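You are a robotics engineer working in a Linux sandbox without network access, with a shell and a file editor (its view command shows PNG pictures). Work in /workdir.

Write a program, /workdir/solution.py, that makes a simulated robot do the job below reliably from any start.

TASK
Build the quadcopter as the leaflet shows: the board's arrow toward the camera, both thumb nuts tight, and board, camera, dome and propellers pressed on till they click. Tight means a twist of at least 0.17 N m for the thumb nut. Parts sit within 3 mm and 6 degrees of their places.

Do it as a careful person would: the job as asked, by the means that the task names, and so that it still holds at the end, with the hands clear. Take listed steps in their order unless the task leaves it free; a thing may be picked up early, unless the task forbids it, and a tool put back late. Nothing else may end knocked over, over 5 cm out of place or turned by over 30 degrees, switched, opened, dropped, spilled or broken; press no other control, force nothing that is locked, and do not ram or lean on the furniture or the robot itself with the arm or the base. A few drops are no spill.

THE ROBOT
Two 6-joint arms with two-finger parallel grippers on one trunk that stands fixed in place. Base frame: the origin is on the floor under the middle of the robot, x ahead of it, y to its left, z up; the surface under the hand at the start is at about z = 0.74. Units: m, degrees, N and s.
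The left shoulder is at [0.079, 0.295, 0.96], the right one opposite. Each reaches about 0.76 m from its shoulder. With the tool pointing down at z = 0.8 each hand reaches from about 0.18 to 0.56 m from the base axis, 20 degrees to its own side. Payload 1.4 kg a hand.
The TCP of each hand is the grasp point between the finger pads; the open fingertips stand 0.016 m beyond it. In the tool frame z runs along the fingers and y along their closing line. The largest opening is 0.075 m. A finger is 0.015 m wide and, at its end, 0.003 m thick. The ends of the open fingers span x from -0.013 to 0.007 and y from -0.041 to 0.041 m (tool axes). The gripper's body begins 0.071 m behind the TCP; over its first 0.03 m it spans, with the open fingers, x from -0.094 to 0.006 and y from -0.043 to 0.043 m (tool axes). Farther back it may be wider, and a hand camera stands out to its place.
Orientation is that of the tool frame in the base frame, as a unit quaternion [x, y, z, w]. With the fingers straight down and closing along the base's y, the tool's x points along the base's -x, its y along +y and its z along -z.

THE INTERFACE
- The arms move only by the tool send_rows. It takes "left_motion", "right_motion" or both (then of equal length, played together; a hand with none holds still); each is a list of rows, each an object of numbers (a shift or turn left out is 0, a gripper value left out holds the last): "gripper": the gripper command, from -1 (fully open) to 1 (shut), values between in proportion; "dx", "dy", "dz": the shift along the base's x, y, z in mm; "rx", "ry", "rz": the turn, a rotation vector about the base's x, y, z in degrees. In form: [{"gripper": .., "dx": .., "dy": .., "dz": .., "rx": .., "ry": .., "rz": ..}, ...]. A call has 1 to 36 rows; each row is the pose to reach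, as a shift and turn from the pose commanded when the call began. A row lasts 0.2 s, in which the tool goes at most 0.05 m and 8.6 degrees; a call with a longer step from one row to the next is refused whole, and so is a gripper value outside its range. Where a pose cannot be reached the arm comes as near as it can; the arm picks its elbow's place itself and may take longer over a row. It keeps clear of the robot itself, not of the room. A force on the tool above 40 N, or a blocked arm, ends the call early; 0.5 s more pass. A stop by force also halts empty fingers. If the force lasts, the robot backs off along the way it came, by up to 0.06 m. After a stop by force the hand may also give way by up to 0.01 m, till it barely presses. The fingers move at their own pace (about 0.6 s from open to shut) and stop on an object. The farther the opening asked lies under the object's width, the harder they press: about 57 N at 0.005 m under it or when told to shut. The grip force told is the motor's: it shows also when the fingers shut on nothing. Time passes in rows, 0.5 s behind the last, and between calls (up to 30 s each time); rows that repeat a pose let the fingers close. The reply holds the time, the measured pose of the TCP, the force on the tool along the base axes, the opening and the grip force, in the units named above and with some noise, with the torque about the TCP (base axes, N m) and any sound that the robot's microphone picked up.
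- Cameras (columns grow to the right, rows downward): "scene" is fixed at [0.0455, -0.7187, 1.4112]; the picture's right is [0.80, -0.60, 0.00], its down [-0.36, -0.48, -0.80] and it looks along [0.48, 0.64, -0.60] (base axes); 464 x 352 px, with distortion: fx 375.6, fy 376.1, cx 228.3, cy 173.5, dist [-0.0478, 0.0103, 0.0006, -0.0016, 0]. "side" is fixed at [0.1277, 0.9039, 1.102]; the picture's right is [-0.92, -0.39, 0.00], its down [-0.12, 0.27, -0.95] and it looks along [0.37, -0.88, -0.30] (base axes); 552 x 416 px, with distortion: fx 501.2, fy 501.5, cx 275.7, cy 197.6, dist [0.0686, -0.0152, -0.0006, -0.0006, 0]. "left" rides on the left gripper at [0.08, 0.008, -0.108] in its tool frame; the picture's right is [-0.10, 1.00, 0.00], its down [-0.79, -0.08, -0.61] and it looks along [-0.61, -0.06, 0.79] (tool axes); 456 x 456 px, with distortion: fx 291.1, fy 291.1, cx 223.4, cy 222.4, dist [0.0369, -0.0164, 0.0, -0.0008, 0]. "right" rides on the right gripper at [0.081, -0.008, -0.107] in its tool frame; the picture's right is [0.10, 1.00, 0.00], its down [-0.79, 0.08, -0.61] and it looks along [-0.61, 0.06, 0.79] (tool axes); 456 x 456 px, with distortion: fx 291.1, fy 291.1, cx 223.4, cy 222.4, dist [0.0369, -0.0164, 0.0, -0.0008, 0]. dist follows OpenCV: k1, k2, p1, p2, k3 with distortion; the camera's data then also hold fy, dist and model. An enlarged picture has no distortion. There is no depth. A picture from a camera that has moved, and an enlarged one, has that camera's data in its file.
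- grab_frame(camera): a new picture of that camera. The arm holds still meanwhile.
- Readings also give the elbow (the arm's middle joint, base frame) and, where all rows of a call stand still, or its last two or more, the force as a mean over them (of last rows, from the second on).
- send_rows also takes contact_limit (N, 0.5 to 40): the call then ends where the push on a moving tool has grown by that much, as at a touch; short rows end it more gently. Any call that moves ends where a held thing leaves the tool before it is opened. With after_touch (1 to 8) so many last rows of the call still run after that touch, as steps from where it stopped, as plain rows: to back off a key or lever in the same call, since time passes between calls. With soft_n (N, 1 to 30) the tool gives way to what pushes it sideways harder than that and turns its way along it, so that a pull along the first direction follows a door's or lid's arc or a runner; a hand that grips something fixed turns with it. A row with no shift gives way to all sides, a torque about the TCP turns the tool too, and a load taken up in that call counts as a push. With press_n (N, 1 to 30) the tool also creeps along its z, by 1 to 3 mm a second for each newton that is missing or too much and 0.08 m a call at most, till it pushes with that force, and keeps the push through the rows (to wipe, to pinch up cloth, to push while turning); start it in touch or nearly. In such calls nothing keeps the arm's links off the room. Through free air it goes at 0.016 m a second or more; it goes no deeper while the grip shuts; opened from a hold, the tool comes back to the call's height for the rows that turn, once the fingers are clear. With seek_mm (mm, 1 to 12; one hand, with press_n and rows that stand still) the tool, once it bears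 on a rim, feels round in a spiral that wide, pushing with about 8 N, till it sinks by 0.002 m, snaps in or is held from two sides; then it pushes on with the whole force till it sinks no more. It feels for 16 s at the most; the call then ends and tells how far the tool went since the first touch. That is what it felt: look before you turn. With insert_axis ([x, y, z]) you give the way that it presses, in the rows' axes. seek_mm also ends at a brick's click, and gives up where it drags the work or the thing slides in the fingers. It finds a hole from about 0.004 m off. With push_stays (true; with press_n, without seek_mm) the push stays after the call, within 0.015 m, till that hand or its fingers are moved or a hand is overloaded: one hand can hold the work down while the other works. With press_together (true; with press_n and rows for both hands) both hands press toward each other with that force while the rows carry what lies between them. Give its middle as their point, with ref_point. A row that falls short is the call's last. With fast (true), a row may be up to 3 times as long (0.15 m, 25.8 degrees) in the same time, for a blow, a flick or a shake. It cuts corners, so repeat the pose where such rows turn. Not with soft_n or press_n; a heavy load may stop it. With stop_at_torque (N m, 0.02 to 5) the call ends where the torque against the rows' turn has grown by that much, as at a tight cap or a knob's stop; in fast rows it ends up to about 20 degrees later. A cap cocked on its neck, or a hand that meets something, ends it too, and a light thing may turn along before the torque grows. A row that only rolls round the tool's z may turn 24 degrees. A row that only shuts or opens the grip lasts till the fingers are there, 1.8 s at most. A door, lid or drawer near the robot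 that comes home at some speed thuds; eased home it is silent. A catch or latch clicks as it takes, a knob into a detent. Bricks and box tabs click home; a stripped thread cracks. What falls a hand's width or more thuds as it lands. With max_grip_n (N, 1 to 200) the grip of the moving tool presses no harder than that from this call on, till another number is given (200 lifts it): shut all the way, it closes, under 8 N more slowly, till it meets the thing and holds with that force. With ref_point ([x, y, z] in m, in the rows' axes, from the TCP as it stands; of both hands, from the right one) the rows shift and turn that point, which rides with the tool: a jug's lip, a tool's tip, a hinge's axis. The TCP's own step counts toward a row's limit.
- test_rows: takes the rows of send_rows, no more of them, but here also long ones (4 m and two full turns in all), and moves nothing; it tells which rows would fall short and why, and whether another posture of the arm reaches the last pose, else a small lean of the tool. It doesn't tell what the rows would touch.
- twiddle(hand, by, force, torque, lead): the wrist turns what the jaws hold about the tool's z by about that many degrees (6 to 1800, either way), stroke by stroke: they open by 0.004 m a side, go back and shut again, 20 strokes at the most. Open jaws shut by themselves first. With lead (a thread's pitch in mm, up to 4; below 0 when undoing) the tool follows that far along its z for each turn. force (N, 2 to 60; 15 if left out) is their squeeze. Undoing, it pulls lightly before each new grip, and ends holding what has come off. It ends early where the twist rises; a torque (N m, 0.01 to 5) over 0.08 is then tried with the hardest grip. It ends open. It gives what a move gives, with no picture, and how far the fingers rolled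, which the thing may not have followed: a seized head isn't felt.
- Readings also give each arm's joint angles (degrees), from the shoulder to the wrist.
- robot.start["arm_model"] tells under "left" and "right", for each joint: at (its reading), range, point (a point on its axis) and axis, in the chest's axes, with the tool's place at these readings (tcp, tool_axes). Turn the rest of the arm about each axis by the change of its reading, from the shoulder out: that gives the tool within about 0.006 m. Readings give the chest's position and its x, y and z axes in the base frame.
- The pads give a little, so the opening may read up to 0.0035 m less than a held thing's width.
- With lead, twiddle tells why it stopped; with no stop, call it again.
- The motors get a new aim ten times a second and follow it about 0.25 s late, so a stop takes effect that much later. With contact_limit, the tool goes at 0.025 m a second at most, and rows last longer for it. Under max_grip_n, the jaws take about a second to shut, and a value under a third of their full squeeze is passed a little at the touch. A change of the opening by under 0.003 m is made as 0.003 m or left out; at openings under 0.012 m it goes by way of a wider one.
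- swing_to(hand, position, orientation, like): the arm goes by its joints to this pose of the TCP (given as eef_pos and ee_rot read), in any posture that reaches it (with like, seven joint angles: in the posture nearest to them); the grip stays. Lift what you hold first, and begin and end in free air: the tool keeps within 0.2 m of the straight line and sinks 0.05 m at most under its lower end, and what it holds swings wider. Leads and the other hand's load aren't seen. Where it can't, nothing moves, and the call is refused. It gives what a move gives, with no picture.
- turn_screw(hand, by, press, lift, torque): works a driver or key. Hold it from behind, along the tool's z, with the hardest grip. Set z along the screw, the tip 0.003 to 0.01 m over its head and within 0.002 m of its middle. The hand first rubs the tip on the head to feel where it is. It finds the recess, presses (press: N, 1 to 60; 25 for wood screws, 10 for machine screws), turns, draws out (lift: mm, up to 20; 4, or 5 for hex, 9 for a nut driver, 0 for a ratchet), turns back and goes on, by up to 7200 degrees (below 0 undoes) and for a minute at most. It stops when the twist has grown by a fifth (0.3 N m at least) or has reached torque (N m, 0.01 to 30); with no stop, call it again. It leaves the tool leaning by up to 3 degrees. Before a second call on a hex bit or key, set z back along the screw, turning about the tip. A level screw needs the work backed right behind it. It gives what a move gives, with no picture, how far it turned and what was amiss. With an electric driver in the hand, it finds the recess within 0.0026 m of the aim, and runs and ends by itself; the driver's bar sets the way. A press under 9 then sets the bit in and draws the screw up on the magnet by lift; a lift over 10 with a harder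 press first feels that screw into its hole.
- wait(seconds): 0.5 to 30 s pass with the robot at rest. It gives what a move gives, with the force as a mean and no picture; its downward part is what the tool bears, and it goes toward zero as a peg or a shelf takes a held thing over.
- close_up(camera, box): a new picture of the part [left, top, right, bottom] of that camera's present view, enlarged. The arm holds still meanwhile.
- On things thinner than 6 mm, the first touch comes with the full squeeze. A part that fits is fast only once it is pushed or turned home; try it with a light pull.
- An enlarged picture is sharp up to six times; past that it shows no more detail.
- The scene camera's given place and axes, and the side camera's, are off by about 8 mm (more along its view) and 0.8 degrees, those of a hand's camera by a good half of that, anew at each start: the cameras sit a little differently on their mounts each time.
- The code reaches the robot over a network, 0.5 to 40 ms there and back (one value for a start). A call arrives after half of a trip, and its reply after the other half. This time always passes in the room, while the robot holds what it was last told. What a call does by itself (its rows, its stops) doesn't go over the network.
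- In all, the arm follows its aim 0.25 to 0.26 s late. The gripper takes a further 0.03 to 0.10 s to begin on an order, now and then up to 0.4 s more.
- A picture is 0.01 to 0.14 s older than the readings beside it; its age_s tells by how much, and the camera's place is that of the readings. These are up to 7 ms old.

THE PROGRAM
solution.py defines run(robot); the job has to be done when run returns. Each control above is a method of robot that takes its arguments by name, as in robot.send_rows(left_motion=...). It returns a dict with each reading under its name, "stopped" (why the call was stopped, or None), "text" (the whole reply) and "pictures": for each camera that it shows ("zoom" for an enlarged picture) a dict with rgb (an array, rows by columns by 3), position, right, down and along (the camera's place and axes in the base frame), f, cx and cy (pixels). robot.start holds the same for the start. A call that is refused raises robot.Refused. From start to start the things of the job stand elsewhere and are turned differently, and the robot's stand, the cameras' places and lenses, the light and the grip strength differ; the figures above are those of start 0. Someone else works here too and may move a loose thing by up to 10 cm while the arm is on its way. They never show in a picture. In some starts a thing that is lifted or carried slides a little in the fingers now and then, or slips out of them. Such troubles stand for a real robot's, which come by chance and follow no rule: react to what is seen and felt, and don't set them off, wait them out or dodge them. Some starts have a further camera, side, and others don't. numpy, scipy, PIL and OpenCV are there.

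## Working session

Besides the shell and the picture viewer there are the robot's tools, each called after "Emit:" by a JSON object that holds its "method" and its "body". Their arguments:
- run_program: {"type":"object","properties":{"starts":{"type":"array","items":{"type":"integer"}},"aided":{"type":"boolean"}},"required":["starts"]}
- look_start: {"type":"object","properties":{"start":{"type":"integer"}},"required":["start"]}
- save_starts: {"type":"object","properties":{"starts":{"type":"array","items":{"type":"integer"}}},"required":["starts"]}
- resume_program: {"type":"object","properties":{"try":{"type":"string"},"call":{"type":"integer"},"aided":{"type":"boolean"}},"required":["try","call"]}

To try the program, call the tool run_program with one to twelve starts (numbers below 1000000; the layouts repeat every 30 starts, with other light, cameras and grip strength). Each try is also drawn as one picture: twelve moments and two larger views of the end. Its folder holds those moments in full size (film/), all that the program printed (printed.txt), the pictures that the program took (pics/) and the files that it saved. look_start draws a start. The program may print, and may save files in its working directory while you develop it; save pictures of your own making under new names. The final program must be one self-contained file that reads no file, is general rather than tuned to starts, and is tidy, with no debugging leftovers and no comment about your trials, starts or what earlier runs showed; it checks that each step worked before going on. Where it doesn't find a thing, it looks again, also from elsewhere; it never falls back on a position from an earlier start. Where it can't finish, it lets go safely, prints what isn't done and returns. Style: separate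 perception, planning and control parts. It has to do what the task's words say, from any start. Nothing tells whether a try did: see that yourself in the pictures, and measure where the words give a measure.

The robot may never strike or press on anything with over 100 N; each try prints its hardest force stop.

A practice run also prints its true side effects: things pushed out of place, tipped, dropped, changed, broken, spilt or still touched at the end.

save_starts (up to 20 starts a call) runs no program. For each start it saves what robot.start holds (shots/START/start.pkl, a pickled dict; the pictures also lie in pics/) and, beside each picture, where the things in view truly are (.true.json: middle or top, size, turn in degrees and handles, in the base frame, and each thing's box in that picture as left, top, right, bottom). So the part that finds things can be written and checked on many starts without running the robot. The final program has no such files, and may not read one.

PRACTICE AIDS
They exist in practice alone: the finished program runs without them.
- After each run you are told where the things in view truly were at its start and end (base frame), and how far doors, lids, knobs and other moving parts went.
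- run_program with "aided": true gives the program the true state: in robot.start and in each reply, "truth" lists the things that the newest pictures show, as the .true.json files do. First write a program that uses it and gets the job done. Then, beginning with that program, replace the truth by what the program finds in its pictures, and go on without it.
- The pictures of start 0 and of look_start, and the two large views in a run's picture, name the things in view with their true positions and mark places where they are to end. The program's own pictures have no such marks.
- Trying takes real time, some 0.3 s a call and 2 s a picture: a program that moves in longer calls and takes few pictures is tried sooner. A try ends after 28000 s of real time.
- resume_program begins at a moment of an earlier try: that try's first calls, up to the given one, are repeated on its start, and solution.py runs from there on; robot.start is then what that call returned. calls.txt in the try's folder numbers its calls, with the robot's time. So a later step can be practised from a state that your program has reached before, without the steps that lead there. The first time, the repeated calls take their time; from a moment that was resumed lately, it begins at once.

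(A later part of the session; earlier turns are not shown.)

```bash
cd /workdir; sed -n 271,500p src/h_plan.py; cat src/i_hand.py
```

```text
        return grips, takes

    def direct(self, part, goals, steepest, watched=None):
        """The best move of a part to any of some poses, with the tool tilted by no more than steepest; or None.

        A part that is to be watched on the way should not lie beyond the hand's camera, which does not look that way.
        """
        room, best = self.room(part), None
        grips, hands = self._takes(room, part, True)
        for hand, takes in hands.items():
            usable = np.nonzero(np.isfinite(takes) & (np.abs(grips.tilts) <= steepest))[0]
            usable = usable[np.argsort(takes[usable])[:60]]
            for goal in goals if len(usable) else ():
                tools = goal @ grips.tools[usable]
                costs = takes[usable] + room.costs(hand, tools, grips.widths[usable] + 2 * LEAVE_GAP)
                if watched:
                    costs += 150 * np.maximum(np.sum((watched.T[:3, 3] - tools[:, :3, 3]) * tools[:, :3, 0], 1) - 0.07, 0)
                k = usable[np.argmin(costs)]
                if costs.min() < (best.cost if best else np.inf):
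                    best = Move(costs.min(), hand, part, grips.tools[k], grips.widths[k], goal)
        return best

    def can_take(self, move):
        """Whether the hand of a move can still come down on its part."""
        room, opening = self.room(move.part, 0), move.width + 2 * TAKE_GAP - 2 * MM
        return np.isfinite(room.costs(move.hand, (move.part.T @ move.tool)[None], opening)[0])

    def can_leave(self, move, goal):
        """Suits a move to how its part now lies in the fingers, and tells whether there is room at the goal."""
        held = self.grips[move.part.kind].as_held(move.part, move.seat is not None)
        costs = self.room(move.part).costs(move.hand, goal @ held.tools, held.widths + 2 * LEAVE_GAP - 2 * MM)
        move.tool = held.tools[np.argmin(held.costs + costs)]
        return np.isfinite(costs.min()) and not self.blockers(move.part, goal)

    def blockers(self, part, goal):
        """The loose parts that lie where a part is to go."""
        needed = Relief.of_table([(part.model, goal)]).grown(4 * MM)
        return [other for other in self.in_zone(needed) if other is not part]

    def under_holder(self, move):
        """The loose parts that are in the way of the other hand when it holds the hub down for a move."""
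        holder = next(hand for hand in self.scene.hands if hand is not move.hand)
        cloud = gripper_cloud((self.scene.hub.T @ holding_down(holder))[None], 0)
        return [part for part in self.scene.those('loose') if part.kind not in ('hub', 'camera')
                and Relief.of_table([(part.model, part.T)]).grown(10 * MM).clearance(cloud)[0] < 6 * MM]

    def steadying(self, hand, spot):
        """The best grip of a mounted motor that leaves room for the other hand to turn above a spot; or None."""
        grips, moves = self.grips['arm'], []
        openings = grips.widths + 2 * TAKE_GAP
        for arm in self.scene.those('mounted', 'arm'):
            clouds = gripper_cloud(arm.T @ grips.tools, openings)
            apart = np.linalg.norm(clouds[..., :2] - spot[:2], axis=2) + np.maximum(TABLE + 0.1 - clouds[..., 2], 0)
            costs = grips.costs / 2 + self.room(arm).costs(hand, arm.T @ grips.tools, openings)
            costs += np.where(apart.min(axis=1) > 0.115, 150 * np.maximum(0.14 - apart.min(axis=1), 0), np.inf)
            k = np.argmin(costs)
            moves.append(Move(costs[k], hand, arm, grips.tools[k], grips.widths[k], arm.T))
        return min((move for move in moves if np.isfinite(move.cost)), key=lambda move: move.cost, default=None)

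    def pushing(self, part):
        """The best way to set the shut fingertips on top of a part; or None."""
        top = (0, 0, part.model.corners[:, 2].max())
        tools = np.array([aimed(top, heading) @ place(-PINCH[0], 0, -16 * MM) for heading in ANY])
        room = self.room(part)
        moves = [Move(cost, hand, part, tool, 0, part.T) for hand in self.scene.hands
                 for cost, tool in zip(room.costs(hand, part.T @ tools, 0), tools) if np.isfinite(cost)]
        return min(moves, key=lambda move: move.cost, default=None)

    def onward(self, hand, seats):
        """Where to go with a part that is still held after a setback: on to its place if it can, else aside."""
        part, hub, move = hand.held, self.scene.hub, None
        hand.balks += 1
        if hub.state != 'unseen' and hand.balks < 3:
            move = (self.direct(hub, [self.site], 50) if part is hub else
                    self._seating([(seat, part) for seat in seats if str(seat) == str(part) and not seat.part], 26))
        return move or self.aside(part)

    def clear(self, parts, lane=None):
        """A move that sets one of some parts aside, and not into a lane; or None."""
        return next(filter(None, (self.aside(part, lane=lane) for part in parts)), None)

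    def rake(self, part):
        """The best stroke of the shut fingertips that draws a part to where it can be gripped; or None."""
        room, grips, moves = self.room(part), self.grips[part.kind], []
        anyhow = {hand: grips.costs for hand in self.scene.hands}
        for hand in self.scene.hands:
            toward, best = unit((hand.linkage.foot - part.middle) * (1, 1, 0)), {}
            found = [hook for hook in hooks(part, toward) if hand.gauge.margin(hook[0]) > 0]
            costs = room.costs(hand, np.array([tool for tool, _, _ in found]), 0) if found else []
            for (tool, spot, own_cost), cost in zip(found, costs):
                key = tuple(np.rint(spot[:2] / 0.01))
                if cost + own_cost < best.get(key, (np.inf,))[0]:
                    best[key] = cost + own_cost, tool, spot
            for cost, tool, spot in best.values():
                for count, T in zip(range(1, 10), slide(part, spot, 0.01 * toward)):
                    stroke, corners = (0.01 * count + 0.007) * toward, apply(T, part.model.corners)
                    if (room.margins[1].under(corners).max() > TABLE or abs(yaw_of(inv(part.T) @ T)) > 40
                            or np.isinf(room.costs(hand, pose(None, stroke) @ tool, 0)[0])):
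                        break
                    total = cost + 0.1 * count + self._cheapest(room, grips, T, anyhow, TAKE_GAP)[0]
                    moves.append(Move(total, hand, part, inv(part.T) @ tool, 0, T, stroke))
        return min((move for move in moves if np.isfinite(move.cost)), key=lambda move: move.cost, default=None)

    def uncover(self, part):
        """A move toward getting at a part that can't be gripped: it clears the lane before it, or rakes it nearer."""
        offset = min((hand.linkage.foot - part.middle for hand in self.scene.hands), key=length)
        lane = Relief.of_table([(Model([box(-50, 190, -65, 65, 0, 90, 'grey')]),
                                 place(*part.middle[:2], TABLE, math.degrees(math.atan2(offset[1], offset[0]))))])
        others = sorted((other for other in self.in_zone(lane) if other is not part),
                        key=lambda other: length(other.middle - part.middle))
        tools = raised(part.T @ self.grips[part.kind].tools, 0.07)
        if max(hand.gauge.margin(tools).max() for hand in self.scene.hands) > 3:
            return self.clear(others, lane) or self.rake(part)
        return self.rake(part) or self.clear(others, lane)

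    def site_move(self):
        """The next move toward having the hub on its site."""
        hub = self.scene.hub
        return (self.clear(self.in_zone(self.zone(self.site, 95))) or self.direct(hub, [self.site], 24)
                or self.direct(hub, [self.site], 48) or self.clear(self.in_zone(self.zone(self.site)))
                or self.aside(hub, [self.site], 48) or self.uncover(hub))

    def next_move(self, seats):
        """The best move that fills one of the seats, or else one that prepares for it; None if there is neither."""
        hub, site = self.scene.hub, self.site if self.site is not None else self.choose_site()
        off_site = length(hub.T[:2, 3] - site[:2, 3]) > 0.015 or abs(wrap(yaw_of(inv(site) @ hub.T))) > 8
        if not self.scene.those('mounted', 'arm') and (off_site or self.overhang(hub.T, 6) > self.overhang(site, 12)):
            return self.site_move()
        self.site = hub.T
        pairs = [(seat, part) for seat in seats for part in self.scene.those('loose', seat.kind, seat.colour)]
        in_the_way = self.in_zone(self.zone(self.scene.hub.T))
        if seats[0].kind not in ('camera', 'board'):
            far = self.cut_off()
            move = (self.clear([part for part in in_the_way if part.kind != seats[0].kind] + far)
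                    or next(filter(None, map(self.uncover, far)), None))
            if move:
                return move
        for steepest in (16, 24):
            move = self._seating(pairs, steepest)
            if move:
                return move.part.kind == 'camera' and self.clear(self.under_holder(move)) or move
            for part in in_the_way + [part for _, part in pairs]:
                goals = [T for seat, same in pairs if same is part for T in seat.poses()[:4]]
                move = self.aside(part, goals, steepest)
                if move:
                    return move
        return next(filter(None, (self.uncover(part) for part in dict.fromkeys(part for _, part in pairs))), None)

    def _seating(self, pairs, steepest):
        """The best move of a part straight into a seat, among some pairs of a seat and a part; or None."""
        moves = []
        for seat, part in pairs:
            move = None if self.blockers(part, seat.T) else self.direct(part, seat.poses(), steepest, seat.parent)
            if move:
                move.seat = seat
                moves.append(move)
        return min(moves, key=lambda move: move.cost, default=None)

    def zone(self, site, radius=None):
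        """A relief of the room that the quadcopter needs at a site; with a radius, of that for the hub alone."""
        solids = [prism(circle(0, 0, radius or 105), 0, 90, 'grey')]
        if radius is None:
            solids += [prism(circle(REACH, 0, 72), 0, 90, 'grey').turned(yaw) for yaw in ARM_COLOURS]
        return Relief.of_table([(Model(solids), site)])

    def in_zone(self, zone):
        return [part for part in self.scene.those('loose') if part.kind != 'hub'
                and zone.under(apply(part.T, part.model.corners)).max() > TABLE]

    def overhang(self, site, radius):
        """The share of some circles (mm) round the motors that is not over the bare table with the hub at a site."""
        rims = [(x * MM, y * MM, 0) for motor in circle(0, 0, REACH, 4, 45) for x, y in circle(*motor, radius, 12)]
        return np.mean(self.unknown.under(apply(site, rims)) > TABLE)

    def choose_site(self):
        """A place for the hub, near the robot with its mast away from it, for which little must be cleared.

        The arms rest on the pods under their motors, so these have to stand on the table.
        """
        def cost(site):
            return (len(self.in_zone(self.zone(site))) + len(self.in_zone(self.zone(site, 95))) + 20 * abs(site[1, 3])
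                    + (site[0, 3] / 0.355) ** 10 + 300 * self.overhang(site, 14) + 10 * self.overhang(site, 25))

        self.site = min((place(x, y, TABLE, -90) for x in np.arange(0.355, 0.43, 0.01)
                         for y in (-0.04, -0.02, 0, 0.02, 0.04)), key=cost)
        return self.site

    def aside(self, part, goals=(), steepest=0, lane=None):
        """The best move of a part to a free place off the site, from which it can then go on to one of the goals."""
        room, grips = self.room(part), self.grips[part.kind]
        later = room if part.kind == 'hub' else self.room(part, more=[(FINISHED, self.site)])
        taken = (room.relief.heights > TABLE) | (self.zone(self.site).heights > TABLE)
        taken |= cv2.resize(self.unknown.heights, taken.shape[::-1], interpolation=cv2.INTER_NEAREST) > TABLE
        if lane is not None:
            taken |= lane.heights > TABLE
        space = copy.copy(room.relief)
        space.heights = cv2.distanceTransform((~taken).astype(np.uint8), cv2.DIST_L2, 3) * space.cell
        spots = np.array([place(x, y, TABLE, yaw) for x in np.arange(0.23, 0.6, 0.02) for y in np.arange(-0.54, 0.55, 0.02)
                          if space.under(np.array([x, y])) > 0.02 for yaw in range(0, 360, 30 if part.period else 360)])
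        if not len(spots):
            return None
        gaps = space.under(footprint(part) @ spots[:, :2, :2].transpose(0, 2, 1) + spots[:, None, :2, 3]).min(axis=1)
        crowding = 60 * np.maximum(0.035 - gaps, 0) + 2 * np.linalg.norm(spots[:, :2, 3] - part.T[:2, 3], axis=1)
        for failure in self.failures:
            crowding += 4 * (np.linalg.norm(spots[:, :2, 3] - failure.goal[:2, 3], axis=1) < 0.03)
        onward = {hand: np.min([np.where(np.abs(grips.tilts) <= steepest, grips.costs, np.inf) + room.costs(
            hand, goal @ grips.tools, grips.widths + 2 * LEAVE_GAP) for goal in goals], axis=0) if len(goals)
            else grips.costs for hand in self.scene.hands}
        (held, takes), reached, best = self._takes(room, part, False), np.zeros(len(spots), bool), None
        for hand, costs in takes.items():
            for k in [k for k in np.argsort(costs)[:24] if np.isfinite(costs[k])]:
                reached |= hand.gauge.margin(spots @ held.tools[k]) > 5
        for index in [i for i in np.argsort(crowding) if gaps[i] > 0.008 and reached[i]][:400]:
            cost, hand, k = self._cheapest(room, held, spots[index], takes, LEAVE_GAP)
            cost += crowding[index]
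            if cost < (best.cost if best else np.inf):
                cost += self._cheapest(later, grips, spots[index], onward, TAKE_GAP)[0]
                if cost < (best.cost if best else np.inf):
                    best = Move(cost, hand, part, held.tools[k], held.widths[k], spots[index])
        return best

    @staticmethod
    def _cheapest(room, grips, T, other_costs, gap):
        """The cost, hand and grip that suit a part at T best, given what each costs elsewhere."""
        options = []
        for hand, before in other_costs.items():
            ks = np.argsort(np.where(hand.gauge.margin(T @ grips.tools) > 0, before, np.inf))[:8]
            total = before[ks] + room.costs(hand, T @ grips.tools[ks], grips.widths[ks] + 2 * gap)
            options.append((total.min(), hand, ks[np.argmin(total)]))
        return min(options, key=lambda option: option[0])
# ======================================================================================
# Control: moving one hand
# ======================================================================================

def camera_pose(picture):
    u, _, vt = np.linalg.svd(np.array([picture['right'], picture['down'], picture['along']], float).T)
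    return pose(u @ vt, picture['position'])


class Hand:
    """Moves one tool through true poses, allowing for the arm's errors and for its joints' friction."""

    def __init__(self, robot, name):
        self.robot, self.name, self.side = robot, name, 1 if name == 'left' else -1
        self.linkage = Linkage(robot.start['arm_model'][name], np.array(robot.start['chest position']))
        self.gauge = Gauge(self.linkage)
        self.friction, self.bias = np.array([0.15, 0.34, 0.15, 0.15, 0.2, 0.22]), np.zeros(6)
        self.held, self.taken, self.width, self.balks = None, None, None, 0
        self.clicked = self.pressing = self.swaying = False
        self._note(robot.start)
        self.command, self.in_step = self.read, False
        self.told_mount = inv(self.read) @ camera_pose(robot.start['pictures'][name])
        self.mount, self.white, self.view, self.zoom = self.told_mount, None, None, None

    def _note(self, reply):
        self.reply, self.opening = reply, reply[self.name + '_width']
        self.clicked |= any(sound in str(reply.get('heard')) for sound in ('snap', 'click'))
        self.read = pose(Rotation.from_quat(reply[self.name + '_ee_rot']).as_matrix(), reply[self.name + '_eef_pos'])
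        return reply

    @property
    def angles(self):
        return self.linkage.solve(self.read)

    @property
    def T(self):
        return self.gauge.truly(self.angles)[0]

    @property
    def gripping(self):
        return self.reply[self.name + '_grasp_force'] > 5

    @property
    def holding(self):
        """Whether the fingers still stand as they did on the part that they took."""
        return self.gripping and self.opening > max(self.width - 0.007, 0.004)

    def picture(self, box=None):
        """A picture of this hand's camera, enlarged if a box is given; it is taken anew while the arm still sways."""
        for _ in range(4):
            if self.swaying:
                time.sleep(0.3)
            if box is None:
                picture = self.robot.grab_frame(camera=self.name)['pictures'][self.name]
            else:
                picture = self.robot.close_up(camera=self.name, box=box)['pictures']['zoom']
            before, self.read = self.angles, camera_pose(picture) @ inv(self.told_mount)
            self.swaying = np.abs(self.angles - before).max() > 0.45
            if not self.swaying:
                break
        return picture

    def _rows(self, commands, step):
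        """Splits a path of commanded poses into steps that are short enough."""
        before = self.command
        for T in commands:
            shift, swing = T[:3, 3] - before[:3, 3], turn_of(T[:3, :3] @ before[:3, :3].T)
            n = max(1, math.ceil(length(shift) / step), math.ceil(length(swing) / (8.3 * DEG)))
            yield from (pose(turn(swing * k / n) @ before[:3, :3], before[:3, 3] + shift * k / n)
                        for k in range(1, n + 1))
            before = T

    def _send(self, commands, opening=None, **options):
        rows = []
        for T in commands:
            values = np.r_[(T[:3, 3] - self.command[:3, 3]) / MM, turn_of(T[:3, :3] @ self.command[:3, :3].T) / DEG]
            rows.append(dict(zip(('dx', 'dy', 'dz', 'rx', 'ry', 'rz'), values.round(3).tolist())))
            if opening is not None:
                rows[-1]['gripper'] = float(np.clip(1 - 2 * opening / WIDE, -1, 1))
        reply = self._note(self.robot.send_rows(**{self.name + '_motion': rows}, **options))
        self.command, self.swaying = commands[-1], True
        log('rows', self.name, len(rows), options, reply)
        if reply['stopped'] or 'press_n' in options:
            self.command, self.in_step = self.read, False
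        elif 'out of reach' in reply['text']:
            self.command, self.in_step = self.linkage.frames(self.angles + self.bias)[0], False
        return reply

    def get_in_step(self):
        """Makes the commanded pose a known one again, if the arm can take it; for free air only."""
        if not self.in_step:
            T = self.read
            with contextlib.suppress(self.robot.Refused):
                self._note(self.robot.swing_to(hand=self.name, position=T[:3, 3].tolist(),
                                               orientation=Rotation.from_matrix(T[:3, :3]).as_quat().tolist(),
                                               like=self.reply[self.name + '_joint angles']))
                self.command, self.in_step = T, True

    def follow(self, poses, step=0.045, opening=None, free=True, **options):
        """Goes through true poses, by at most step a row; false if the move was stopped."""
        before, lead, commands = self.angles, np.zeros(6), []
        for T in poses:
            q = self.gauge.joints(T)
            lead = np.clip(lead + (q - before) / 0.15, -1, 1)
            commands.append(self.linkage.frames(q + self.bias + lead * self.friction)[0])
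            before = q
        rows = list(self._rows(commands, step))
        while rows:
            turned = [length(turn_of(T[:3, :3] @ self.command[:3, :3].T)) > 160 * DEG for T in rows[:36]]
            n = turned.index(True) if any(turned) else len(turned)
            stopped = self._send(rows[:n], opening, **options)['stopped']
            if stopped:
                # A finger that still touched a part which was let go stops the call as it comes clear.
                return self.held is None and 'left the tool' in stopped and self.line(poses[-1], free=False)
            rows = rows[n:]
        log('Q', self.name, free, self.in_step, self.held is not None, before, self.angles, lead, self.bias, self.friction)
        if free and self.in_step and before[2] > 60:
            miss = np.clip(before - self.angles, -0.4, 0.4)
            self.bias = np.clip(self.bias + 0.15 * miss, -1.5, 1.5)
            self.friction = np.clip(self.friction + 0.1 * miss * lead, 0.03, 1.0)
        return True

    def line(self, goal, step=0.03, **options):
        """Goes to a pose along a straight line."""
        start = self.T
        shift, swing = goal[:3, 3] - start[:3, 3], turn_of(goal[:3, :3] @ start[:3, :3].T)
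        n = max(1, math.ceil(length(shift) / step))
        return self.follow([pose(turn(swing * k / n) @ start[:3, :3], start[:3, 3] + shift * k / n)
                            for k in range(1, n + 1)], **options)

    def sweep(self, goal):
        """Poses on the way to a goal, as the joints would go there."""
        start, end = self.angles, self.gauge.joints(goal)
        poses = [self.gauge.truly(start + (end - start) * s)[0] for s in np.linspace(0, 1, 5)]
        n = 4 * max(max(length(b[:3, 3] - a[:3, 3]) / 0.043, length(turn_of(b[:3, :3] @ a[:3, :3].T)) / (7.6 * DEG))
                    for a, b in zip(poses, poses[1:]))
        return [self.gauge.truly(start + (end - start) * s)[0] for s in np.linspace(0, 1, math.ceil(n) + 2)[1:]]

    def set_opening(self, opening):
        return self._send([self.command], opening)

    def press(self, force):
        """Pushes straight down with a force, which stays until the hand is moved."""
        self._send([self.command] * 12, press_n=force, insert_axis=[0, 0, -1], push_stays=True)
        self.pressing = force > 1

    def ease(self):
        if self.pressing:
            self.press(1)

    def shove(self, force):
        """Pushes down harder than press can, by aiming deep and stopping at a force."""
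        self.pressing = self.line(raised(self.T, -0.08), free=False, contact_limit=force)
        self.ease()

    @property
    def torque(self):
        """The torque that resists a clockwise turn about the vertical."""
        return self.reply[self.name + '_torque'][2]
```

```bash
cd /workdir; sed -n 1,260p src/j_job.py
```

```text
# ======================================================================================
# Control: moving over the table, searching, and moving parts about
# ======================================================================================

# Where a hand looks from (x, y to its own side, z, heading to its own side, tilt); the first is where it rests.
STATIONS = [(0.27, 0.42, 0.97, 15, 0), (0.28, 0.12, 0.97, -15, 0), (0.46, 0.16, 0.94, -15, 8),
            (0.47, 0.4, 0.94, 10, 8), (0.33, 0.2, 0.93, -95, 0), (0.56, 0.28, 0.93, 0, 22), (0.55, 0.1, 0.93, -20, 25),
            (0.4, 0.3, 0.95, 0, 0)]
# The height over the table above which nothing of the kit stands.
CARRY = 0.085


class Setback(Exception):
    """A step went wrong; it may be tried again."""


def station(hand, index):
    """The pose of a station, drawn in as far as the arm's reach asks."""
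    x, y, z, heading, tilt = STATIONS[index]
    poses = [aimed((x - back, y * hand.side, z), heading * hand.side, tilt) for back in np.arange(0, 0.08, 0.01)]
    return next((T for T in poses if hand.gauge.margin(T) > 8), max(poses, key=hand.gauge.margin))


class Handler:
    """Brings the hands to places, looks for parts, picks them up and sets them down."""

    def __init__(self, robot):
        self.hands = [Hand(robot, name) for name in HANDS]
        self.scene, self.planner = Scene(self.hands), None

    def other(self, hand):
        return self.hands[1] if hand is self.hands[0] else self.hands[0]

    @staticmethod
    def lowest(hand, T):
        """The height over the table of the lowest point of the gripper or of what it holds, with the tool at T."""
        load = [] if hand.held is None else [apply(hand.held.local, hand.held.model.corners)]
        return apply(T, np.vstack([GRIPPER_POINTS + GRIPPER_SLIDES * hand.opening, *load]))[:, 2].min() - TABLE

    def above(self, hand, T, height=CARRY):
        return raised(T, max(0.0, height - self.lowest(hand, T)))

    @staticmethod
    def go(hand, goal, **options):
        if not hand.line(goal, **options):
            raise Setback(f'the {hand.name} hand was stopped')

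    def go_exactly(self, hand, goal):
        """Goes slowly to a pose, and makes up for what the hand then falls short of it or overshoots."""
        aim = goal
        for attempt in range(5):
            self.go(hand, aim, step=0.012, free=attempt == 0)
            miss = goal[:3, 3] - hand.T[:3, 3]
            log('take error', twist_of(inv(goal) @ hand.T) / U)
            if length(miss) < 2.3 * MM:
                return
            aim = pose(None, np.clip(0.6 * miss, -3 * MM, 3 * MM)) @ aim
        if length(miss) > 5 * MM:
            raise Setback(f'something is in the way of the {hand.name} hand')

    def rise(self, hand):
        if self.lowest(hand, hand.T) < CARRY - 0.01:
            self.go(hand, self.above(hand, hand.T), free=False)

    def travel(self, hand, goal, opening=None):
        """Rises, if need be, and goes over everything to a pose."""
        self.rise(hand)
        hand.get_in_step()
        if not hand.follow([self.above(hand, T) for T in hand.sweep(self.above(hand, goal))], opening=opening):
            raise Setback(f'the {hand.name} hand was stopped on its way')

    def rest(self, hand):
        if length(hand.T[:2, 3] - station(hand, 0)[:2, 3]) > 0.03:
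            self.travel(hand, station(hand, 0), None if hand.held else WIDE)

    def look_from(self, hand, T):
        self.rest(self.other(hand))
        self.travel(hand, T, WIDE)
        self.scene.look(hand)

    def survey(self):
        """Calibrates both cameras and looks over the table."""
        for hand in self.hands:
            self.rest(self.other(hand))
            for index in (2, 7, 3):
                self.travel(hand, station(hand, index), WIDE)
                if self.scene.calibrate(hand):
                    break
            for index in (2, 6, 1, 4, 0, 3, 5):
                self.look_from(hand, station(hand, index))
        for part in self.scene.parts:
            if part.state == 'unseen':
                self.search(part)
        self.scene.map_table()
        self.planner = Planner(self.scene)

    def viewpoints(self, spot):
        """Hands and their poses that show a spot from various sides."""
        for swing, hand in itertools.product((0, 50, -50), sorted(self.hands, key=lambda h: -h.side * spot[1])):
            heading = math.degrees(math.atan2(*(spot - hand.linkage.foot)[1::-1])) + swing
            poses = (aimed(spot, heading, tilt) @ place(0.022, 0, -0.175) for tilt in range(0, 50, 10))
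            yield from itertools.islice(((hand, T) for T in poses if hand.gauge.margin(T) > 6), 1)

    def search(self, part):
        """Looks for a missing part where it seemed to show, where it was last, and then everywhere."""
        def missing():
            return len(self.scene.those('unseen', part.kind, part.colour))

        before, visited = missing(), []
        views = [] if part.local is None else list(itertools.islice(self.viewpoints(part.middle), 3))
        views += [(hand, station(hand, index)) for hand in self.hands for index in (2, 6, 5, 3, 7, 1, 4, 0)]
        while views and missing() >= before:
            spot = self.scene.hint(part, visited)
            if spot is not None and len(visited) < 6:
                visited.append(spot)
                views[:0] = itertools.islice(self.viewpoints(spot), 2)
            self.look_from(*views.pop(0))
        part.sought = missing() >= before

    def approach(self, move, opening):
        """Comes down to a part, looking again on the way."""
        hand, part, planned = move.hand, move.part, move.part.T
        self.rest(self.other(hand))
        self.travel(hand, planned @ move.tool, opening)
        self.scene.look(hand)
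        if part.root.state == 'unseen' or not self.scene.inspect(hand, part):
            raise Setback(f'the {part} is not where it was')
        if length(part.T[:3, 3] - planned[:3, 3]) > 0.012 or not self.planner.can_take(move):
            raise Setback(f'the {part} does not lie as planned')
        top = apply(part.T, part.model.corners)[:, 2].max() - TABLE
        self.go(hand, self.above(hand, part.T @ move.tool, top + 0.008))
        if not self.scene.inspect(hand, part):
            raise Setback(f'the {part} is not where it was')
        self.go_exactly(hand, part.T @ move.tool)

    def rake(self, move):
        """Draws a part nearer with the shut fingertips, and looks whether it came along."""
        hand, part = move.hand, move.part
        self.approach(move, 0)
        before, start = part.T, raised(part.T @ move.tool, -3 * MM)
        part.state, part.local = 'unseen', move.goal
        self.go(hand, start, free=False)
        self.go(hand, pose(None, move.stroke) @ start, step=0.005, free=False)
        self.go(hand, pose(None, -0.005 * unit(move.stroke)) @ raised(hand.T, 0.012), free=False)
        self.search(part)
        log('RAKED', part, part.state, before[:2, 3] * 100, yaw_of(before), part.T[:2, 3] * 100, yaw_of(part.T), move.goal[:2, 3] * 100, yaw_of(move.goal))
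        if length(part.T[:3, 3] - before[:3, 3]) < 8 * MM:
            raise Setback(f'the {part} did not come along')

    def grip(self, move):
        """Shuts the fingers on a part, and checks by their opening that they have it."""
        hand, part = move.hand, move.part
        self.approach(move, move.width + 2 * TAKE_GAP)
        hand.set_opening(0)
        log('gripped', part, hand.opening / MM, move.width / MM)
        if not -0.005 < hand.opening - move.width < 0.003:
            hand.set_opening(move.width + 2 * TAKE_GAP)
            self.scene.belief.doubt(part.root, 5, 5)
            raise Setback(f'the fingers missed the {part}')

    def take(self, move):
        hand, part = move.hand, move.part
        self.grip(move)
        local = inv(hand.T) @ part.T
        local[1, 3] -= (local @ move.tool)[1, 3]
        part.state, part.parent, part.local = 'held', hand, local
        hand.held, hand.taken, hand.width, hand.balks = part, local, hand.opening, 0
        self.go(hand, self.above(hand, hand.T))
        self.check_held(hand)

    def check_held(self, hand, target=None):
        """Sees how the part lies in the fingers, and where the target is."""
        if not hand.holding or not self.scene.inspect_held(hand):
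            raise Setback(f'the {hand.held} is not held as it should be')
        if target is not None and not self.scene.inspect_target(hand, target):
            raise Setback(f'the {target} is not where it was')

    def let_go(self, hand, parent=None):
        part, T = hand.held, hand.held.T
        hand.set_opening(hand.opening + 2 * LEAVE_GAP + 2 * MM)
        hand.held, part.parent, part.state = None, parent, 'mounted' if parent else 'loose'
        part.local = place(*T[:2, 3], TABLE, yaw_of(T)) if parent is None else inv(parent.T) @ T
        self.scene.belief.forget(part, 2, 3)

    def bring(self, move, goal):
        """Carries the held part over a goal, and checks that there still is room."""
        hand = move.hand
        self.rest(self.other(hand))
        self.travel(hand, goal() @ move.tool)
        self.scene.look(hand)
        self.check_held(hand)
        if self.scene.hub.state == 'unseen' or not self.planner.can_leave(move, goal()):
            raise Setback(f'there is no room for the {move.part}')

    def set_down(self, move):
        hand = move.hand
        self.bring(move, lambda: move.goal)
        T = move.goal @ move.tool
        self.go(hand, raised(T, 0.01 - self.lowest(hand, T)))
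        self.check_held(hand)
        self.go(hand, raised(T, -0.001 - self.lowest(hand, T)), step=0.005, free=False)
        log('DOWN', self.lowest(hand, hand.T) / MM)
        if self.lowest(hand, hand.T) > 6 * MM:
            raise Setback(f'something lies under the {move.part}')
        self.let_go(hand)
        self.rise(hand)
        self.scene.look(hand)


# ======================================================================================
# Control: building
# ======================================================================================

# The twist beyond that of the running nut at which it counts as tight (N m); the margin is for the reading's noise.
TIGHT = 0.25
# The pushes that are tried in turn until a part clicks (N).
PUSHES, SHOVE = (15, 23, 30), 33
MOST_SETBACKS = 30


def on_nut(nut, heading):
    """The tool pose for turning a nut on its stud."""
    return aimed(nut.T[:3, 3] + (0, 0, 21.5 * MM), heading) @ place(2 * MM)


class Builder(Handler):
    """Fills the leaflet's seats in their order."""

    def __init__(self, robot):
        super().__init__(robot)
        self.steps = leaflet(self.scene.hub)
        self.running = {hand: [0.08] for hand in self.hands}
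        self.troubles = (Setback, robot.Refused)

    def mount(self, move):
        """Puts the held part into its seat, clicks it home if it is of that kind, and checks it there."""
        hand, part, seat = move.hand, move.part, move.seat
        seat.turn_like(move.goal)
        self.bring(move, lambda: seat.T)
        hand.clicked = False
        try:
            self.fit_in(hand, seat)
        except self.troubles:
            # A part that has clicked, or has slipped out over its seat, is looked for there.
            if hand.holding and not hand.clicked:
                raise
        self.let_go(hand, seat.parent)
        seat.part, seat.done = part, hand.clicked if part.kind in CLICKING else part.kind != 'nut'
        part.local = raised(seat.local, 0 if seat.done else seat.rest)
        self.scene.belief.forget(part, 0.7, 1.5)
        self.scene.belief.doubt(self.scene.hub, 1, 1)
        self.go(hand, raised(hand.T, 0.035), free=False)
        self.verify(hand, seat)

    def fit_in(self, hand, seat):
        """Sets the held part into its fit; if it is to click there and does not, it is lifted and set in anew."""
        for again in (False, True):
            if again:
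                self.travel(hand, seat.T @ inv(hand.held.local))
                self.scene.belief.doubt(self.scene.hub, 1.5, 1)
```

```bash
cd /workdir; sed -n 261,523p src/j_job.py; cat src/k_run.py
```

```text
            self.check_held(hand, seat.parent)
            self.lower(hand, seat, seat.entry + 0.02)
            self.scene.look(hand)
            self.check_held(hand, seat.parent)
            self.insert(hand, seat)
            if seat.kind not in CLICKING or self.press_home(hand, seat, again):
                return
        hand.balks += 2
        raise Setback(f'the {hand.held} does not click')

    def lower(self, hand, seat, height, step=0.02, free=True, aside=(0, 0)):
        """Brings the held part to a height over its seat, and a little aside; gives the height that it reached."""
        self.go(hand, pose(None, (*aside, height)) @ seat.T @ inv(hand.held.local), step=step, free=free)
        return hand.held.T[2, 3] - seat.T[2, 3]

    def insert(self, hand, seat):
        """Lets the held part down into its fit with light touches.

        Whenever it meets a rim it tries anew, allowing for how far it has landed off so far, and in a widening spiral.
        """
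        part, height, inside, misses = hand.held, seat.entry, seat.rest + 1.6 * MM, []
        for attempt in range(14):
            radius, angle = (0.5 + 0.08 * attempt) * MM * (attempt > 2), 2.4 * attempt
            aside = radius * np.array([math.cos(angle), math.sin(angle)]) - np.sum(misses, axis=0) / (attempt + 0.7)
            height = self.lower(hand, seat, height + 4 * MM, 0.01, attempt == 0, aside)
            self.check_held(hand, seat.parent)
            log('HOVER', part, twist_of(inv(seat.T) @ part.T) / U, aside / MM)
            while height > inside:
                aim = max(height - 10 * MM, seat.rest - 2.5 * MM)
                height = self.lower(hand, seat, aim, 0.004, False, aside * (height > seat.entry - 2 * MM))
                log('TAP', aim / MM, twist_of(inv(seat.T) @ part.T) / U)
                if height > aim + 3 * MM:
                    break
            self.scene.belief.doubt(self.scene.hub, 0.5, 0.5)
            self.check_held(hand, seat.parent)
            *miss, height = part.T[:3, 3] - seat.T[:3, 3]
            log('SEEN', part, twist_of(inv(seat.T) @ part.T) / U)
            if height <= inside and length(miss) < 2.5 * MM and tilt_of(inv(seat.T) @ part.T) < 4:
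                return
            misses.append(np.clip(miss - aside, -4 * MM, 4 * MM))
            self.lower(hand, seat, height + 12 * MM, free=False)
        hand.balks += 2
        raise Setback(f'the {part} does not go in')

    def press_home(self, hand, seat, hardest=True):
        """Pushes ever harder; true once it has clicked. The camera's socket overhangs, so there the hub is held down."""
        holder = self.other(hand) if seat.kind == 'camera' else None
        if holder:
            self.hold_down(holder)
        for force in PUSHES:
            if not hand.clicked:
                hand.press(force)
                log('PRESS', force, hand.clicked, hand.reply[hand.name + '_mean force'], twist_of(inv(seat.T) @ hand.held.T) / U if hand.held else '')
        hand.ease()
        if hardest and not hand.clicked:
            hand.shove(SHOVE)
            log('SHOVE', hand.clicked, twist_of(inv(seat.T) @ hand.held.T) / U if hand.held else '')
        if holder:
            holder.ease()
            self.go(holder, raised(holder.T @ place(z=-0.09), 0.02), free=False)
        return hand.clicked

    def push_home(self, seat):
        """Pushes on a part that lies in its seat without having clicked, this time with the shut fingertips."""
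        part, move = seat.part, self.planner.pushing(seat.part)
        if move is None:
            raise Setback(f'the {part} cannot be pushed')
        hand = move.hand
        self.rest(self.other(hand))
        self.travel(hand, part.T @ move.tool, 0)
        for height in (0.02, 0.003):
            self.scene.look(hand)
            if part.root.state == 'unseen' or not self.scene.inspect(hand, part.root):
                raise Setback(f'the {part} is not where it was')
            self.go(hand, raised(part.T @ move.tool, height), step=0.012)
        hand.clicked = False
        seat.done = self.press_home(hand, seat)
        self.go(hand, raised(hand.T, 0.035), free=False)
        hand.set_opening(WIDE)
        if not seat.done:
            self.scene.look(hand)
            self.unseat(seat, self.scene.misfit(hand, part, seat.local))
        part.local = seat.local

    def unseat(self, seat, off):
        """Gives up a part that lies off its seat by a twist, or is not seen there, so that it is fetched anew."""
        part = seat.part
        part.local = seat.T if off is None else seat.T @ twist(off)
        part.state, part.parent, seat.part, seat.done = 'unseen' if off is None else 'loose', None, None, False
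        self.scene.belief.forget(part, 3, 3)
        raise Setback(f'the {part} is not home in its seat')

    def hold_down(self, hand):
        """Presses the shut fingertips on the hub, across from the camera's socket."""
        hub, local = self.scene.hub, holding_down(hand)
        self.travel(hand, raised(hub.T @ local @ place(z=-0.09), 0.02), 0)
        self.scene.look(hand)
        self.go(hand, raised(hub.T @ local @ place(z=-0.015), 0.015))
        self.scene.look(hand)
        self.go(hand, raised(hub.T @ local, 0.003), step=0.01)
        hand.press(4)
        log('HOLD', twist_of(inv(hub.T @ local) @ hand.T) / U)

    def verify(self, hand, seat):
        """Looks whether a part is in its seat; if it is not, it counts as loose or as missing again."""
        part, hub, views = seat.part, self.scene.hub, self.viewpoints(seat.T[:3, 3])
        self.scene.look(hand)
        off = self.scene.misfit(hand, part, seat.local)
        for hand, T in itertools.islice(views, 2):
            if off is None or not seat.is_filled(off):
                self.scene.belief.doubt(hub, 3, 3)
                self.look_from(hand, T)
                off = self.scene.misfit(hand, part, seat.local)
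        if hub.state != 'unseen' and (off is None or not (seat.is_filled(off) or seat.kind in CLICKING and seat.done)):
            self.unseat(seat, off)

    def tighten(self, seat):
        """Runs a nut down its stud, stroke by stroke, while the other hand holds the frame by a far motor."""
        nut, hub = seat.part, self.scene.hub
        hand = self.hands[0] if seat.T[1, 3] > hub.T[1, 3] else self.hands[1]
        hold = self.planner.steadying(self.other(hand), nut.T[:3, 3])
        if hold is None or hand.gauge.margin(on_nut(nut, 0)) < 4:
            raise Setback('the frame cannot be held while the nut is turned')
        log('HOLDER', hold.cost, hold.part.T[:2, 3], 180 - tilt_of(hold.tool), yaw_of(hold.part.T @ hold.tool @ pose(DOWN)))
        self.grip(hold)
        headings = [heading for heading in range(180, -181, -5) if hand.gauge.margin(on_nut(nut, heading)) > 3]
        self.travel(hand, on_nut(nut, headings[0]), NUT_OPENING)
        self.scene.belief.doubt(hub, 1.5, 1)
        self.scene.look(hand)
        self.go(hand, raised(on_nut(nut, headings[0]), 0.025))
        for _ in range(18):
            self.scene.belief.doubt(hub, 1, 0.7)
            self.scene.look(hand)
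            off = self.scene.misfit(hand, nut, seat.local)
            if off is None or not seat.is_filled(off):
                break
            nut.local = raised(seat.local, max(off[2], 0))
            if self.stroke(hand, nut, headings[0], headings[-1], off[2]):
                seat.done = bool(off[2] < 2 * MM)
                break
        self.go(hand, raised(hand.T, 0.035), free=False)
        hold.hand.set_opening(hold.width + 2 * TAKE_GAP)
        self.rise(hold.hand)
        self.scene.belief.doubt(hub, 3, 2)
        self.verify(hand, seat)
        if not seat.done:
            raise Setback('the nut is not tight')

    def stroke(self, hand, nut, first, last, height):
        """Turns a nut that is at a height over its seat from one heading toward another; true once it is tight."""
        def swing(start, end, free):
            headings = np.linspace(start, end, math.ceil(abs(end - start) / 8) + 1)[1:]
            if not hand.follow([on_nut(nut, heading) for heading in headings], free=free):
                raise Setback('the hand was stopped on the nut')

        if length(hand.T[:3, 3] - on_nut(nut, first)[:3, 3]) > 2 * MM:
            self.go(hand, on_nut(nut, first), step=0.012)
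        hand.set_opening(0)
        heading, running, excess = first, np.median(self.running[hand]), [0, 0, 0]
        while heading > last and np.mean(excess[-3:]) < TIGHT:
            step = 110 if height > 2.5 * MM else 8 if max(excess[-2:]) > 0.1 or heading == first else 24
            swing(heading, max(heading - step, last), False)
            heading = max(heading - step, last)
            if hand.opening < 0.02:
                raise Setback('the nut slipped out of the fingers')
            excess.append(hand.torque - running)
            if height > 1.5 * MM:
                self.running[hand].append(hand.torque)
            log('TURN', heading, running, excess[-1], hand.opening / MM, twist_of(inv(on_nut(nut, heading)) @ hand.T) / U)
        hand.set_opening(NUT_OPENING)
        if np.mean(excess[-3:]) >= TIGHT:
            return True
        swing(heading, first, True)
        return False

    def carry_out(self, move):
        """Makes a move; it stays among the planner's failures unless it comes to its end."""
        self.planner.failures.append(move)
        if move.stroke is not None:
            self.rake(move)
        else:
            if not move.hand.held:
                self.take(move)
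            self.mount(move) if move.seat else self.set_down(move)
        self.planner.failures.pop()

    def left_to_do(self):
        return [[seat for seat in step if not seat.done] for step in self.steps if not all(s.done for s in step)]

    def advance(self):
        """Does the next thing that the job needs."""
        scene, planner, seats = self.scene, self.planner, self.left_to_do()[0]
        carrier = next((hand for hand in self.hands if hand.held), None)
        wanted = [part for part in scene.those('unseen') if not part.sought or part is scene.hub
                  or any(str(seat) == str(part) and not scene.those('loose', seat.kind, seat.colour) for seat in seats)]
        placed = next((seat for seat in seats if seat.part), None)
        if wanted and not carrier:
            self.search(wanted[0])
            if wanted[0].sought:
                raise Setback(f'the {wanted[0]} is not to be found')
        elif placed and not carrier:
            self.tighten(placed) if placed.kind == 'nut' else self.push_home(placed)
        else:
            move = planner.onward(carrier, seats) if carrier else planner.next_move(seats)
            if move is None:
                for part in scene.those('loose', seats[0].kind):
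                    part.state = 'unseen'
                raise Setback(f'no way is found to go on with the {seats[0]}')
            log('MOVE', move.part, move.hand.name, move.cost, 'tilt', 180 - tilt_of(move.tool), move.part.T[:2, 3] * 100, move.goal[:2, 3] * 100, yaw_of(move.goal), 'seat' if move.seat else 'aside')
            self.carry_out(move)

    def recover(self):
        """Frees both hands from what they press on or hold still, and notes whether a part was lost."""
        for hand in self.hands:
            hand.ease()
            if hand.held and not hand.holding:
                part, hand.held = hand.held, None
                part.local, part.parent, part.state = place(*part.T[:2, 3], TABLE), None, 'unseen'
            elif hand.gripping and not hand.held:
                hand.set_opening(hand.opening + 2 * LEAVE_GAP)
        for hand in self.hands:
            if self.lowest(hand, hand.T) < CARRY - 0.01:
                hand.line(self.above(hand, hand.T), free=False)
        self.scene.belief.doubt(self.scene.hub, 3, 3)

    def put_away(self, hand):
        """Lays down what a hand still holds, on a free place or else gently on what is below it."""
        try:
            move = self.planner.aside(hand.held)
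            if move:
                self.set_down(move)
        except Setback:
            self.recover()
        if hand.held:
            hand.line(raised(hand.T, -self.lowest(hand, hand.T) - 0.003), free=False, contact_limit=8)
            self.let_go(hand)

    def build(self):
        """Goes on, and recovers from setbacks, until the job is done or there have been too many of them."""
        setbacks, shaken = 0, False
        while self.left_to_do() and setbacks < MOST_SETBACKS:
            try:
                if shaken:
                    shaken = False
                    self.recover()
                self.advance() if self.planner else self.survey()
            except self.troubles as trouble:
                print(f'Setback: {trouble}.')
                log('SETBACK', trouble)
                setbacks, shaken = setbacks + 1, True
            checkpoint(self, shaken)

    def finish(self):
        """Lets go of everything, takes the hands clear, and tells what is not done."""
        with contextlib.suppress(*self.troubles):
            self.recover()
        for hand in self.hands:
            with contextlib.suppress(*self.troubles):
                if hand.held:
                    self.put_away(hand)
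                self.rest(hand)
        for seat in sum(self.left_to_do(), []):
            print(f'Not done: the {seat}.')


def run(robot):
    builder = Builder(robot)
    try:
        builder.build()
    finally:
        builder.finish()
```

```bash
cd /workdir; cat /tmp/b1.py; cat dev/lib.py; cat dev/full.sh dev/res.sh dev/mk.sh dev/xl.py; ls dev
```

```text
exec(open('/workdir/dev/lib.py').read())
run='045_start156'; pm=picmap(run); ims=[]
for snap,c in ((232,237),(241,246)):
    b=load(run,snap); h=b.hands[1]; p=pic(pm[c]); v=View(p,h.white); h.read=camera_pose(p)@inv(h.told_mount); h.opening=.048
    b.scene.belief.note_move(h)
    part=b.scene.those(None,'board')[0]; T,cov=b.scene.belief.expect(h,part); others=b.scene._around(h,v,[part])
    st=shift_into_place(v,part.model,T,others,40).T
    f=refine([v],part.model,st,spread(3,3),others,(12,8,5,3))
    print(f.score,f.count,twist_of(inv(T)@f.T)/U,colour_match(v,part.model,f.T,others))
    im=overlay(v,[(part.model,f.T)],3); lo,hi=frame_of(v,part.model,f.T); cc=(v.size-(lo+hi)/2)*3
    x,y=cc.astype(int); ims.append(im[max(y-220,0):y+220,x-330:x+330])
cv2.imwrite('v/a.png',np.hstack(ims))
import sys,os,json,pickle,time,glob
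sys.path.insert(0,'/workdir/dev')
for f in sorted(glob.glob('/workdir/src/*.py')): exec(compile(open(f).read(),f,'exec'))
from tile import tile
np.set_printoptions(linewidth=220,suppress=True,precision=2)
U=np.array([MM]*3+[DEG]*3)
def overlay(view,items,scale=2,flip=True):
    im=np.clip(view.rgb*np.array([190,185,170]),0,255).astype(np.uint8)[:,:,::-1]
    im=cv2.resize(im,None,fx=scale,fy=scale,interpolation=cv2.INTER_CUBIC)
    for k,(m,T) in enumerate(items):
        o=Outline(view,m,T,[x for j,x in enumerate(items) if j!=k],spacing=5/scale)
        for q,s in zip(view.pixels(apply(T,o.points)),o.signed):
            x,y=((q+.5)*scale-.5).round().astype(int); im[y:y+1+(scale>1.4),x:x+1+(scale>1.4)]=(0,255,0) if s else (255,0,255)
    return im[::-1,::-1].copy() if flip else im
exec(open('/workdir/dev/hooks.py').read())
DEV.f=sys.stdout; DEV.show=False
def topview(b,extra=()):
    sc=b.scene; s=900; im=np.full((int(.76*s),int(1.4*s),3),60,np.uint8)
    px=lambda p:np.c_[(.7-p[...,1])*s,(.86-p[...,0])*s].round().astype(np.int32)
    if b.planner is not None:
        for q in px(GRID[b.planner.unknown.heights<TABLE]): cv2.rectangle(im,tuple(q-2),tuple(q+2),(170,170,170),-1)
    items=[(p.model,p.T) for p in sc.parts if p.state!='unseen']+list(extra); hs=[]
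    for m,T in items:
        for h,f in zip(m.hulls(apply(T,m.corners)),m.features): hs.append((h[:,2].max(),px(h),np.clip(np.linalg.solve(TO_FEATURE,f)[::-1]*235,0,255)))
    for z,q,c in sorted(hs,key=lambda x:x[0]): cv2.fillConvexPoly(im,cv2.convexHull(q),tuple(map(float,c)))
    return im
exec(open('/workdir/dev/xl.py').read())
def load(run,call=None):
    d=glob.glob(f'/workdir/runs/{run}')[0]
    cs=sorted(int(f.split('_')[-1][:-4]) for f in glob.glob(d+'/snap_*.pkl'))
    c=cs[0] if call is None else max(x for x in cs if x<=call)
    return fresh(unsnap(f'{d}/snap_{c}.pkl',None))
def picmap(run):
    """call number -> picture dict"""
    d=glob.glob(f'/workdir/runs/{run}')[0]
    cs=[int(l.split()[0]) for l in open(d+'/calls.txt') if l.split()[-1] in('grab_frame','close_up')]
    fs=sorted((f for f in glob.glob(d+'/pics/*.json') if not os.path.basename(f).startswith('000') and 'true' not in f),key=lambda f:int(os.path.basename(f).split('_')[0]))
    if len(cs)!=len(fs): print('count differs',len(cs),len(fs))
    return dict(zip(cs,fs))
def pic(f): return dict(json.load(open(f)),rgb=cv2.imread(f[:-4]+'png')[:,:,::-1].copy())
#!/bin/bash
cat > /tmp/xf.py <<PY
def run(robot):
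    global MOST_SETBACKS
    MOST_SETBACKS=${1:-8}
    b=Builder(Spy(robot))
    try: b.build()
    finally: b.finish()
PY
/workdir/dev/mk.sh dev/hooks.py dev/xl.py /tmp/xf.py
#!/bin/bash
# res.sh TRY CALL [max setbacks] [calls more] -> solution.py that resumes from a snapshot
cat > /tmp/xr.py <<PY
def run(robot):
    global MOST_SETBACKS
    MOST_SETBACKS=${3:-3}
    b=fresh(unsnap('/workdir/runs/$1/snap_$2.pkl',Spy(robot)))
    DEV.stop=DEV.calls+${4:-100000}
    with contextlib.suppress(Enough): b.build()
    b.finish()
PY
/workdir/dev/mk.sh dev/hooks.py dev/xl.py /tmp/xr.py
#!/bin/bash
# usage: mk.sh tail.py ...  -> solution.py
cd /workdir; python3 - "$@" <<'PY'
import sys,glob
parts=[open(f).read().strip('\n') for f in sorted(glob.glob('src/*.py'))+sys.argv[1:]]
open('solution.py','w').write('\n\n\n'.join(parts)+'\n')
compile(open('solution.py').read(),'s','exec')
PY
def fresh(b):
    b.planner.grips={p.kind:Grips(p) for p in {p.kind:p for p in b.scene.parts}.values()}
    for p in b.scene.parts: p.model=Model(SOLIDS[p.kind](p.colour))
    if not hasattr(b,'steps'): b.steps=leaflet(b.scene.hub)
    for st in b.steps:
        for s in st: s.entry,s.rest=np.array(FITS[s.kind])*MM
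    for h in b.hands:
        for k,v in dict(clicked=False,pressing=False,balks=0,width=None,zoom=None,swaying=False).items():
            if not hasattr(h,k): setattr(h,k,v)
    for p in b.scene.parts:
        if not hasattr(p,'sought'): p.sought=False
    if not isinstance(getattr(b.scene,'hints',None),dict): b.scene.hints={str(p):[] for p in b.scene.parts}
    if not hasattr(b.planner,'failures'): b.planner.failures=[]
    if not hasattr(b.scene,'bare'): b.scene.bare=b.planner.unknown.heights<TABLE
    if not hasattr(b,'running'): b.running={h:[0.08] for h in b.hands}
    return b
def side(robot,p,w=.16,cam='side'):
    pic=robot.start['pictures'].get(cam) or robot.grab_frame(camera=cam)['pictures'][cam]
    robot.start['pictures'][cam]=pic
    q=apply(inv(camera_pose(pic)),p); u=q[:2]/q[2]*pic['f']+(pic['cx'],pic['cy']); r=w/2*pic['f']/q[2]
    z=robot.close_up(camera=cam,box=[int(u[0]-r),int(u[1]-r*.7),int(u[0]+r),int(u[1]+r*.7)])['pictures']['zoom']
    cv2.imwrite(f's{DEV.calls:04d}.jpg',z['rgb'][:,:,::-1])
def remap(b,d):
    """dev: rebuild the table map of an old snapshot from its survey pictures"""
    import glob,json
    fs=sorted(glob.glob(d+'/pics/*.json'))[:120]; js=[json.load(open(f)) for f in fs]; out=[]
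    for hand,angles,vote in b.scene.glimpses[:40]:
        c=[(np.abs(hand.linkage.solve(camera_pose(p)@inv(hand.told_mount))-angles).max(),f,p) for f,p in zip(fs,js) if f.endswith(hand.name+'.json')]
        e,f,p=min(c,key=lambda x:x[0])
        if e<.3: out.append((hand,angles,colour_masks(View(dict(p,rgb=cv2.imread(f[:-4]+'png')[:,:,::-1]),hand.white))['plain']))
    b.scene.glimpses=out; b.scene.map_table(); site=b.planner.site; b.planner=Planner(b.scene); b.planner.site=site
allt.pkl
ba.pkl
ba.py
base.py
camsz.py
ed.py
ex1.py
ex2.py
ex3.py
far.py
fing.py
fp.json
fr.py
full.sh
hooks.py
kinerr.py
kinerr2.py
lay.py
lay2.py
lg.sh
lib.py
mk.sh
mounts.pkl
ov.py
ov2.py
par.json
pm.py
rect.py
rep.py
res.sh
scene5.py
setp.py
showlog.py
simall.sh
simplan.py
slips.py
snap_s0.pkl
snap_s13.pkl
snap_s15.pkl
snap_s2.pkl
snap_s22.pkl
snap_s26.pkl
snap_s6.pkl
snap_s7.pkl
snap_s9.pkl
sum.sh
t1.py
t2.py
t3.py
t4.py
t5.py
t6.py
t7.py
t8.py
t9.py
tile.py
tries.pkl
x1.py
x2.py
x_survey.py
xl.py
```

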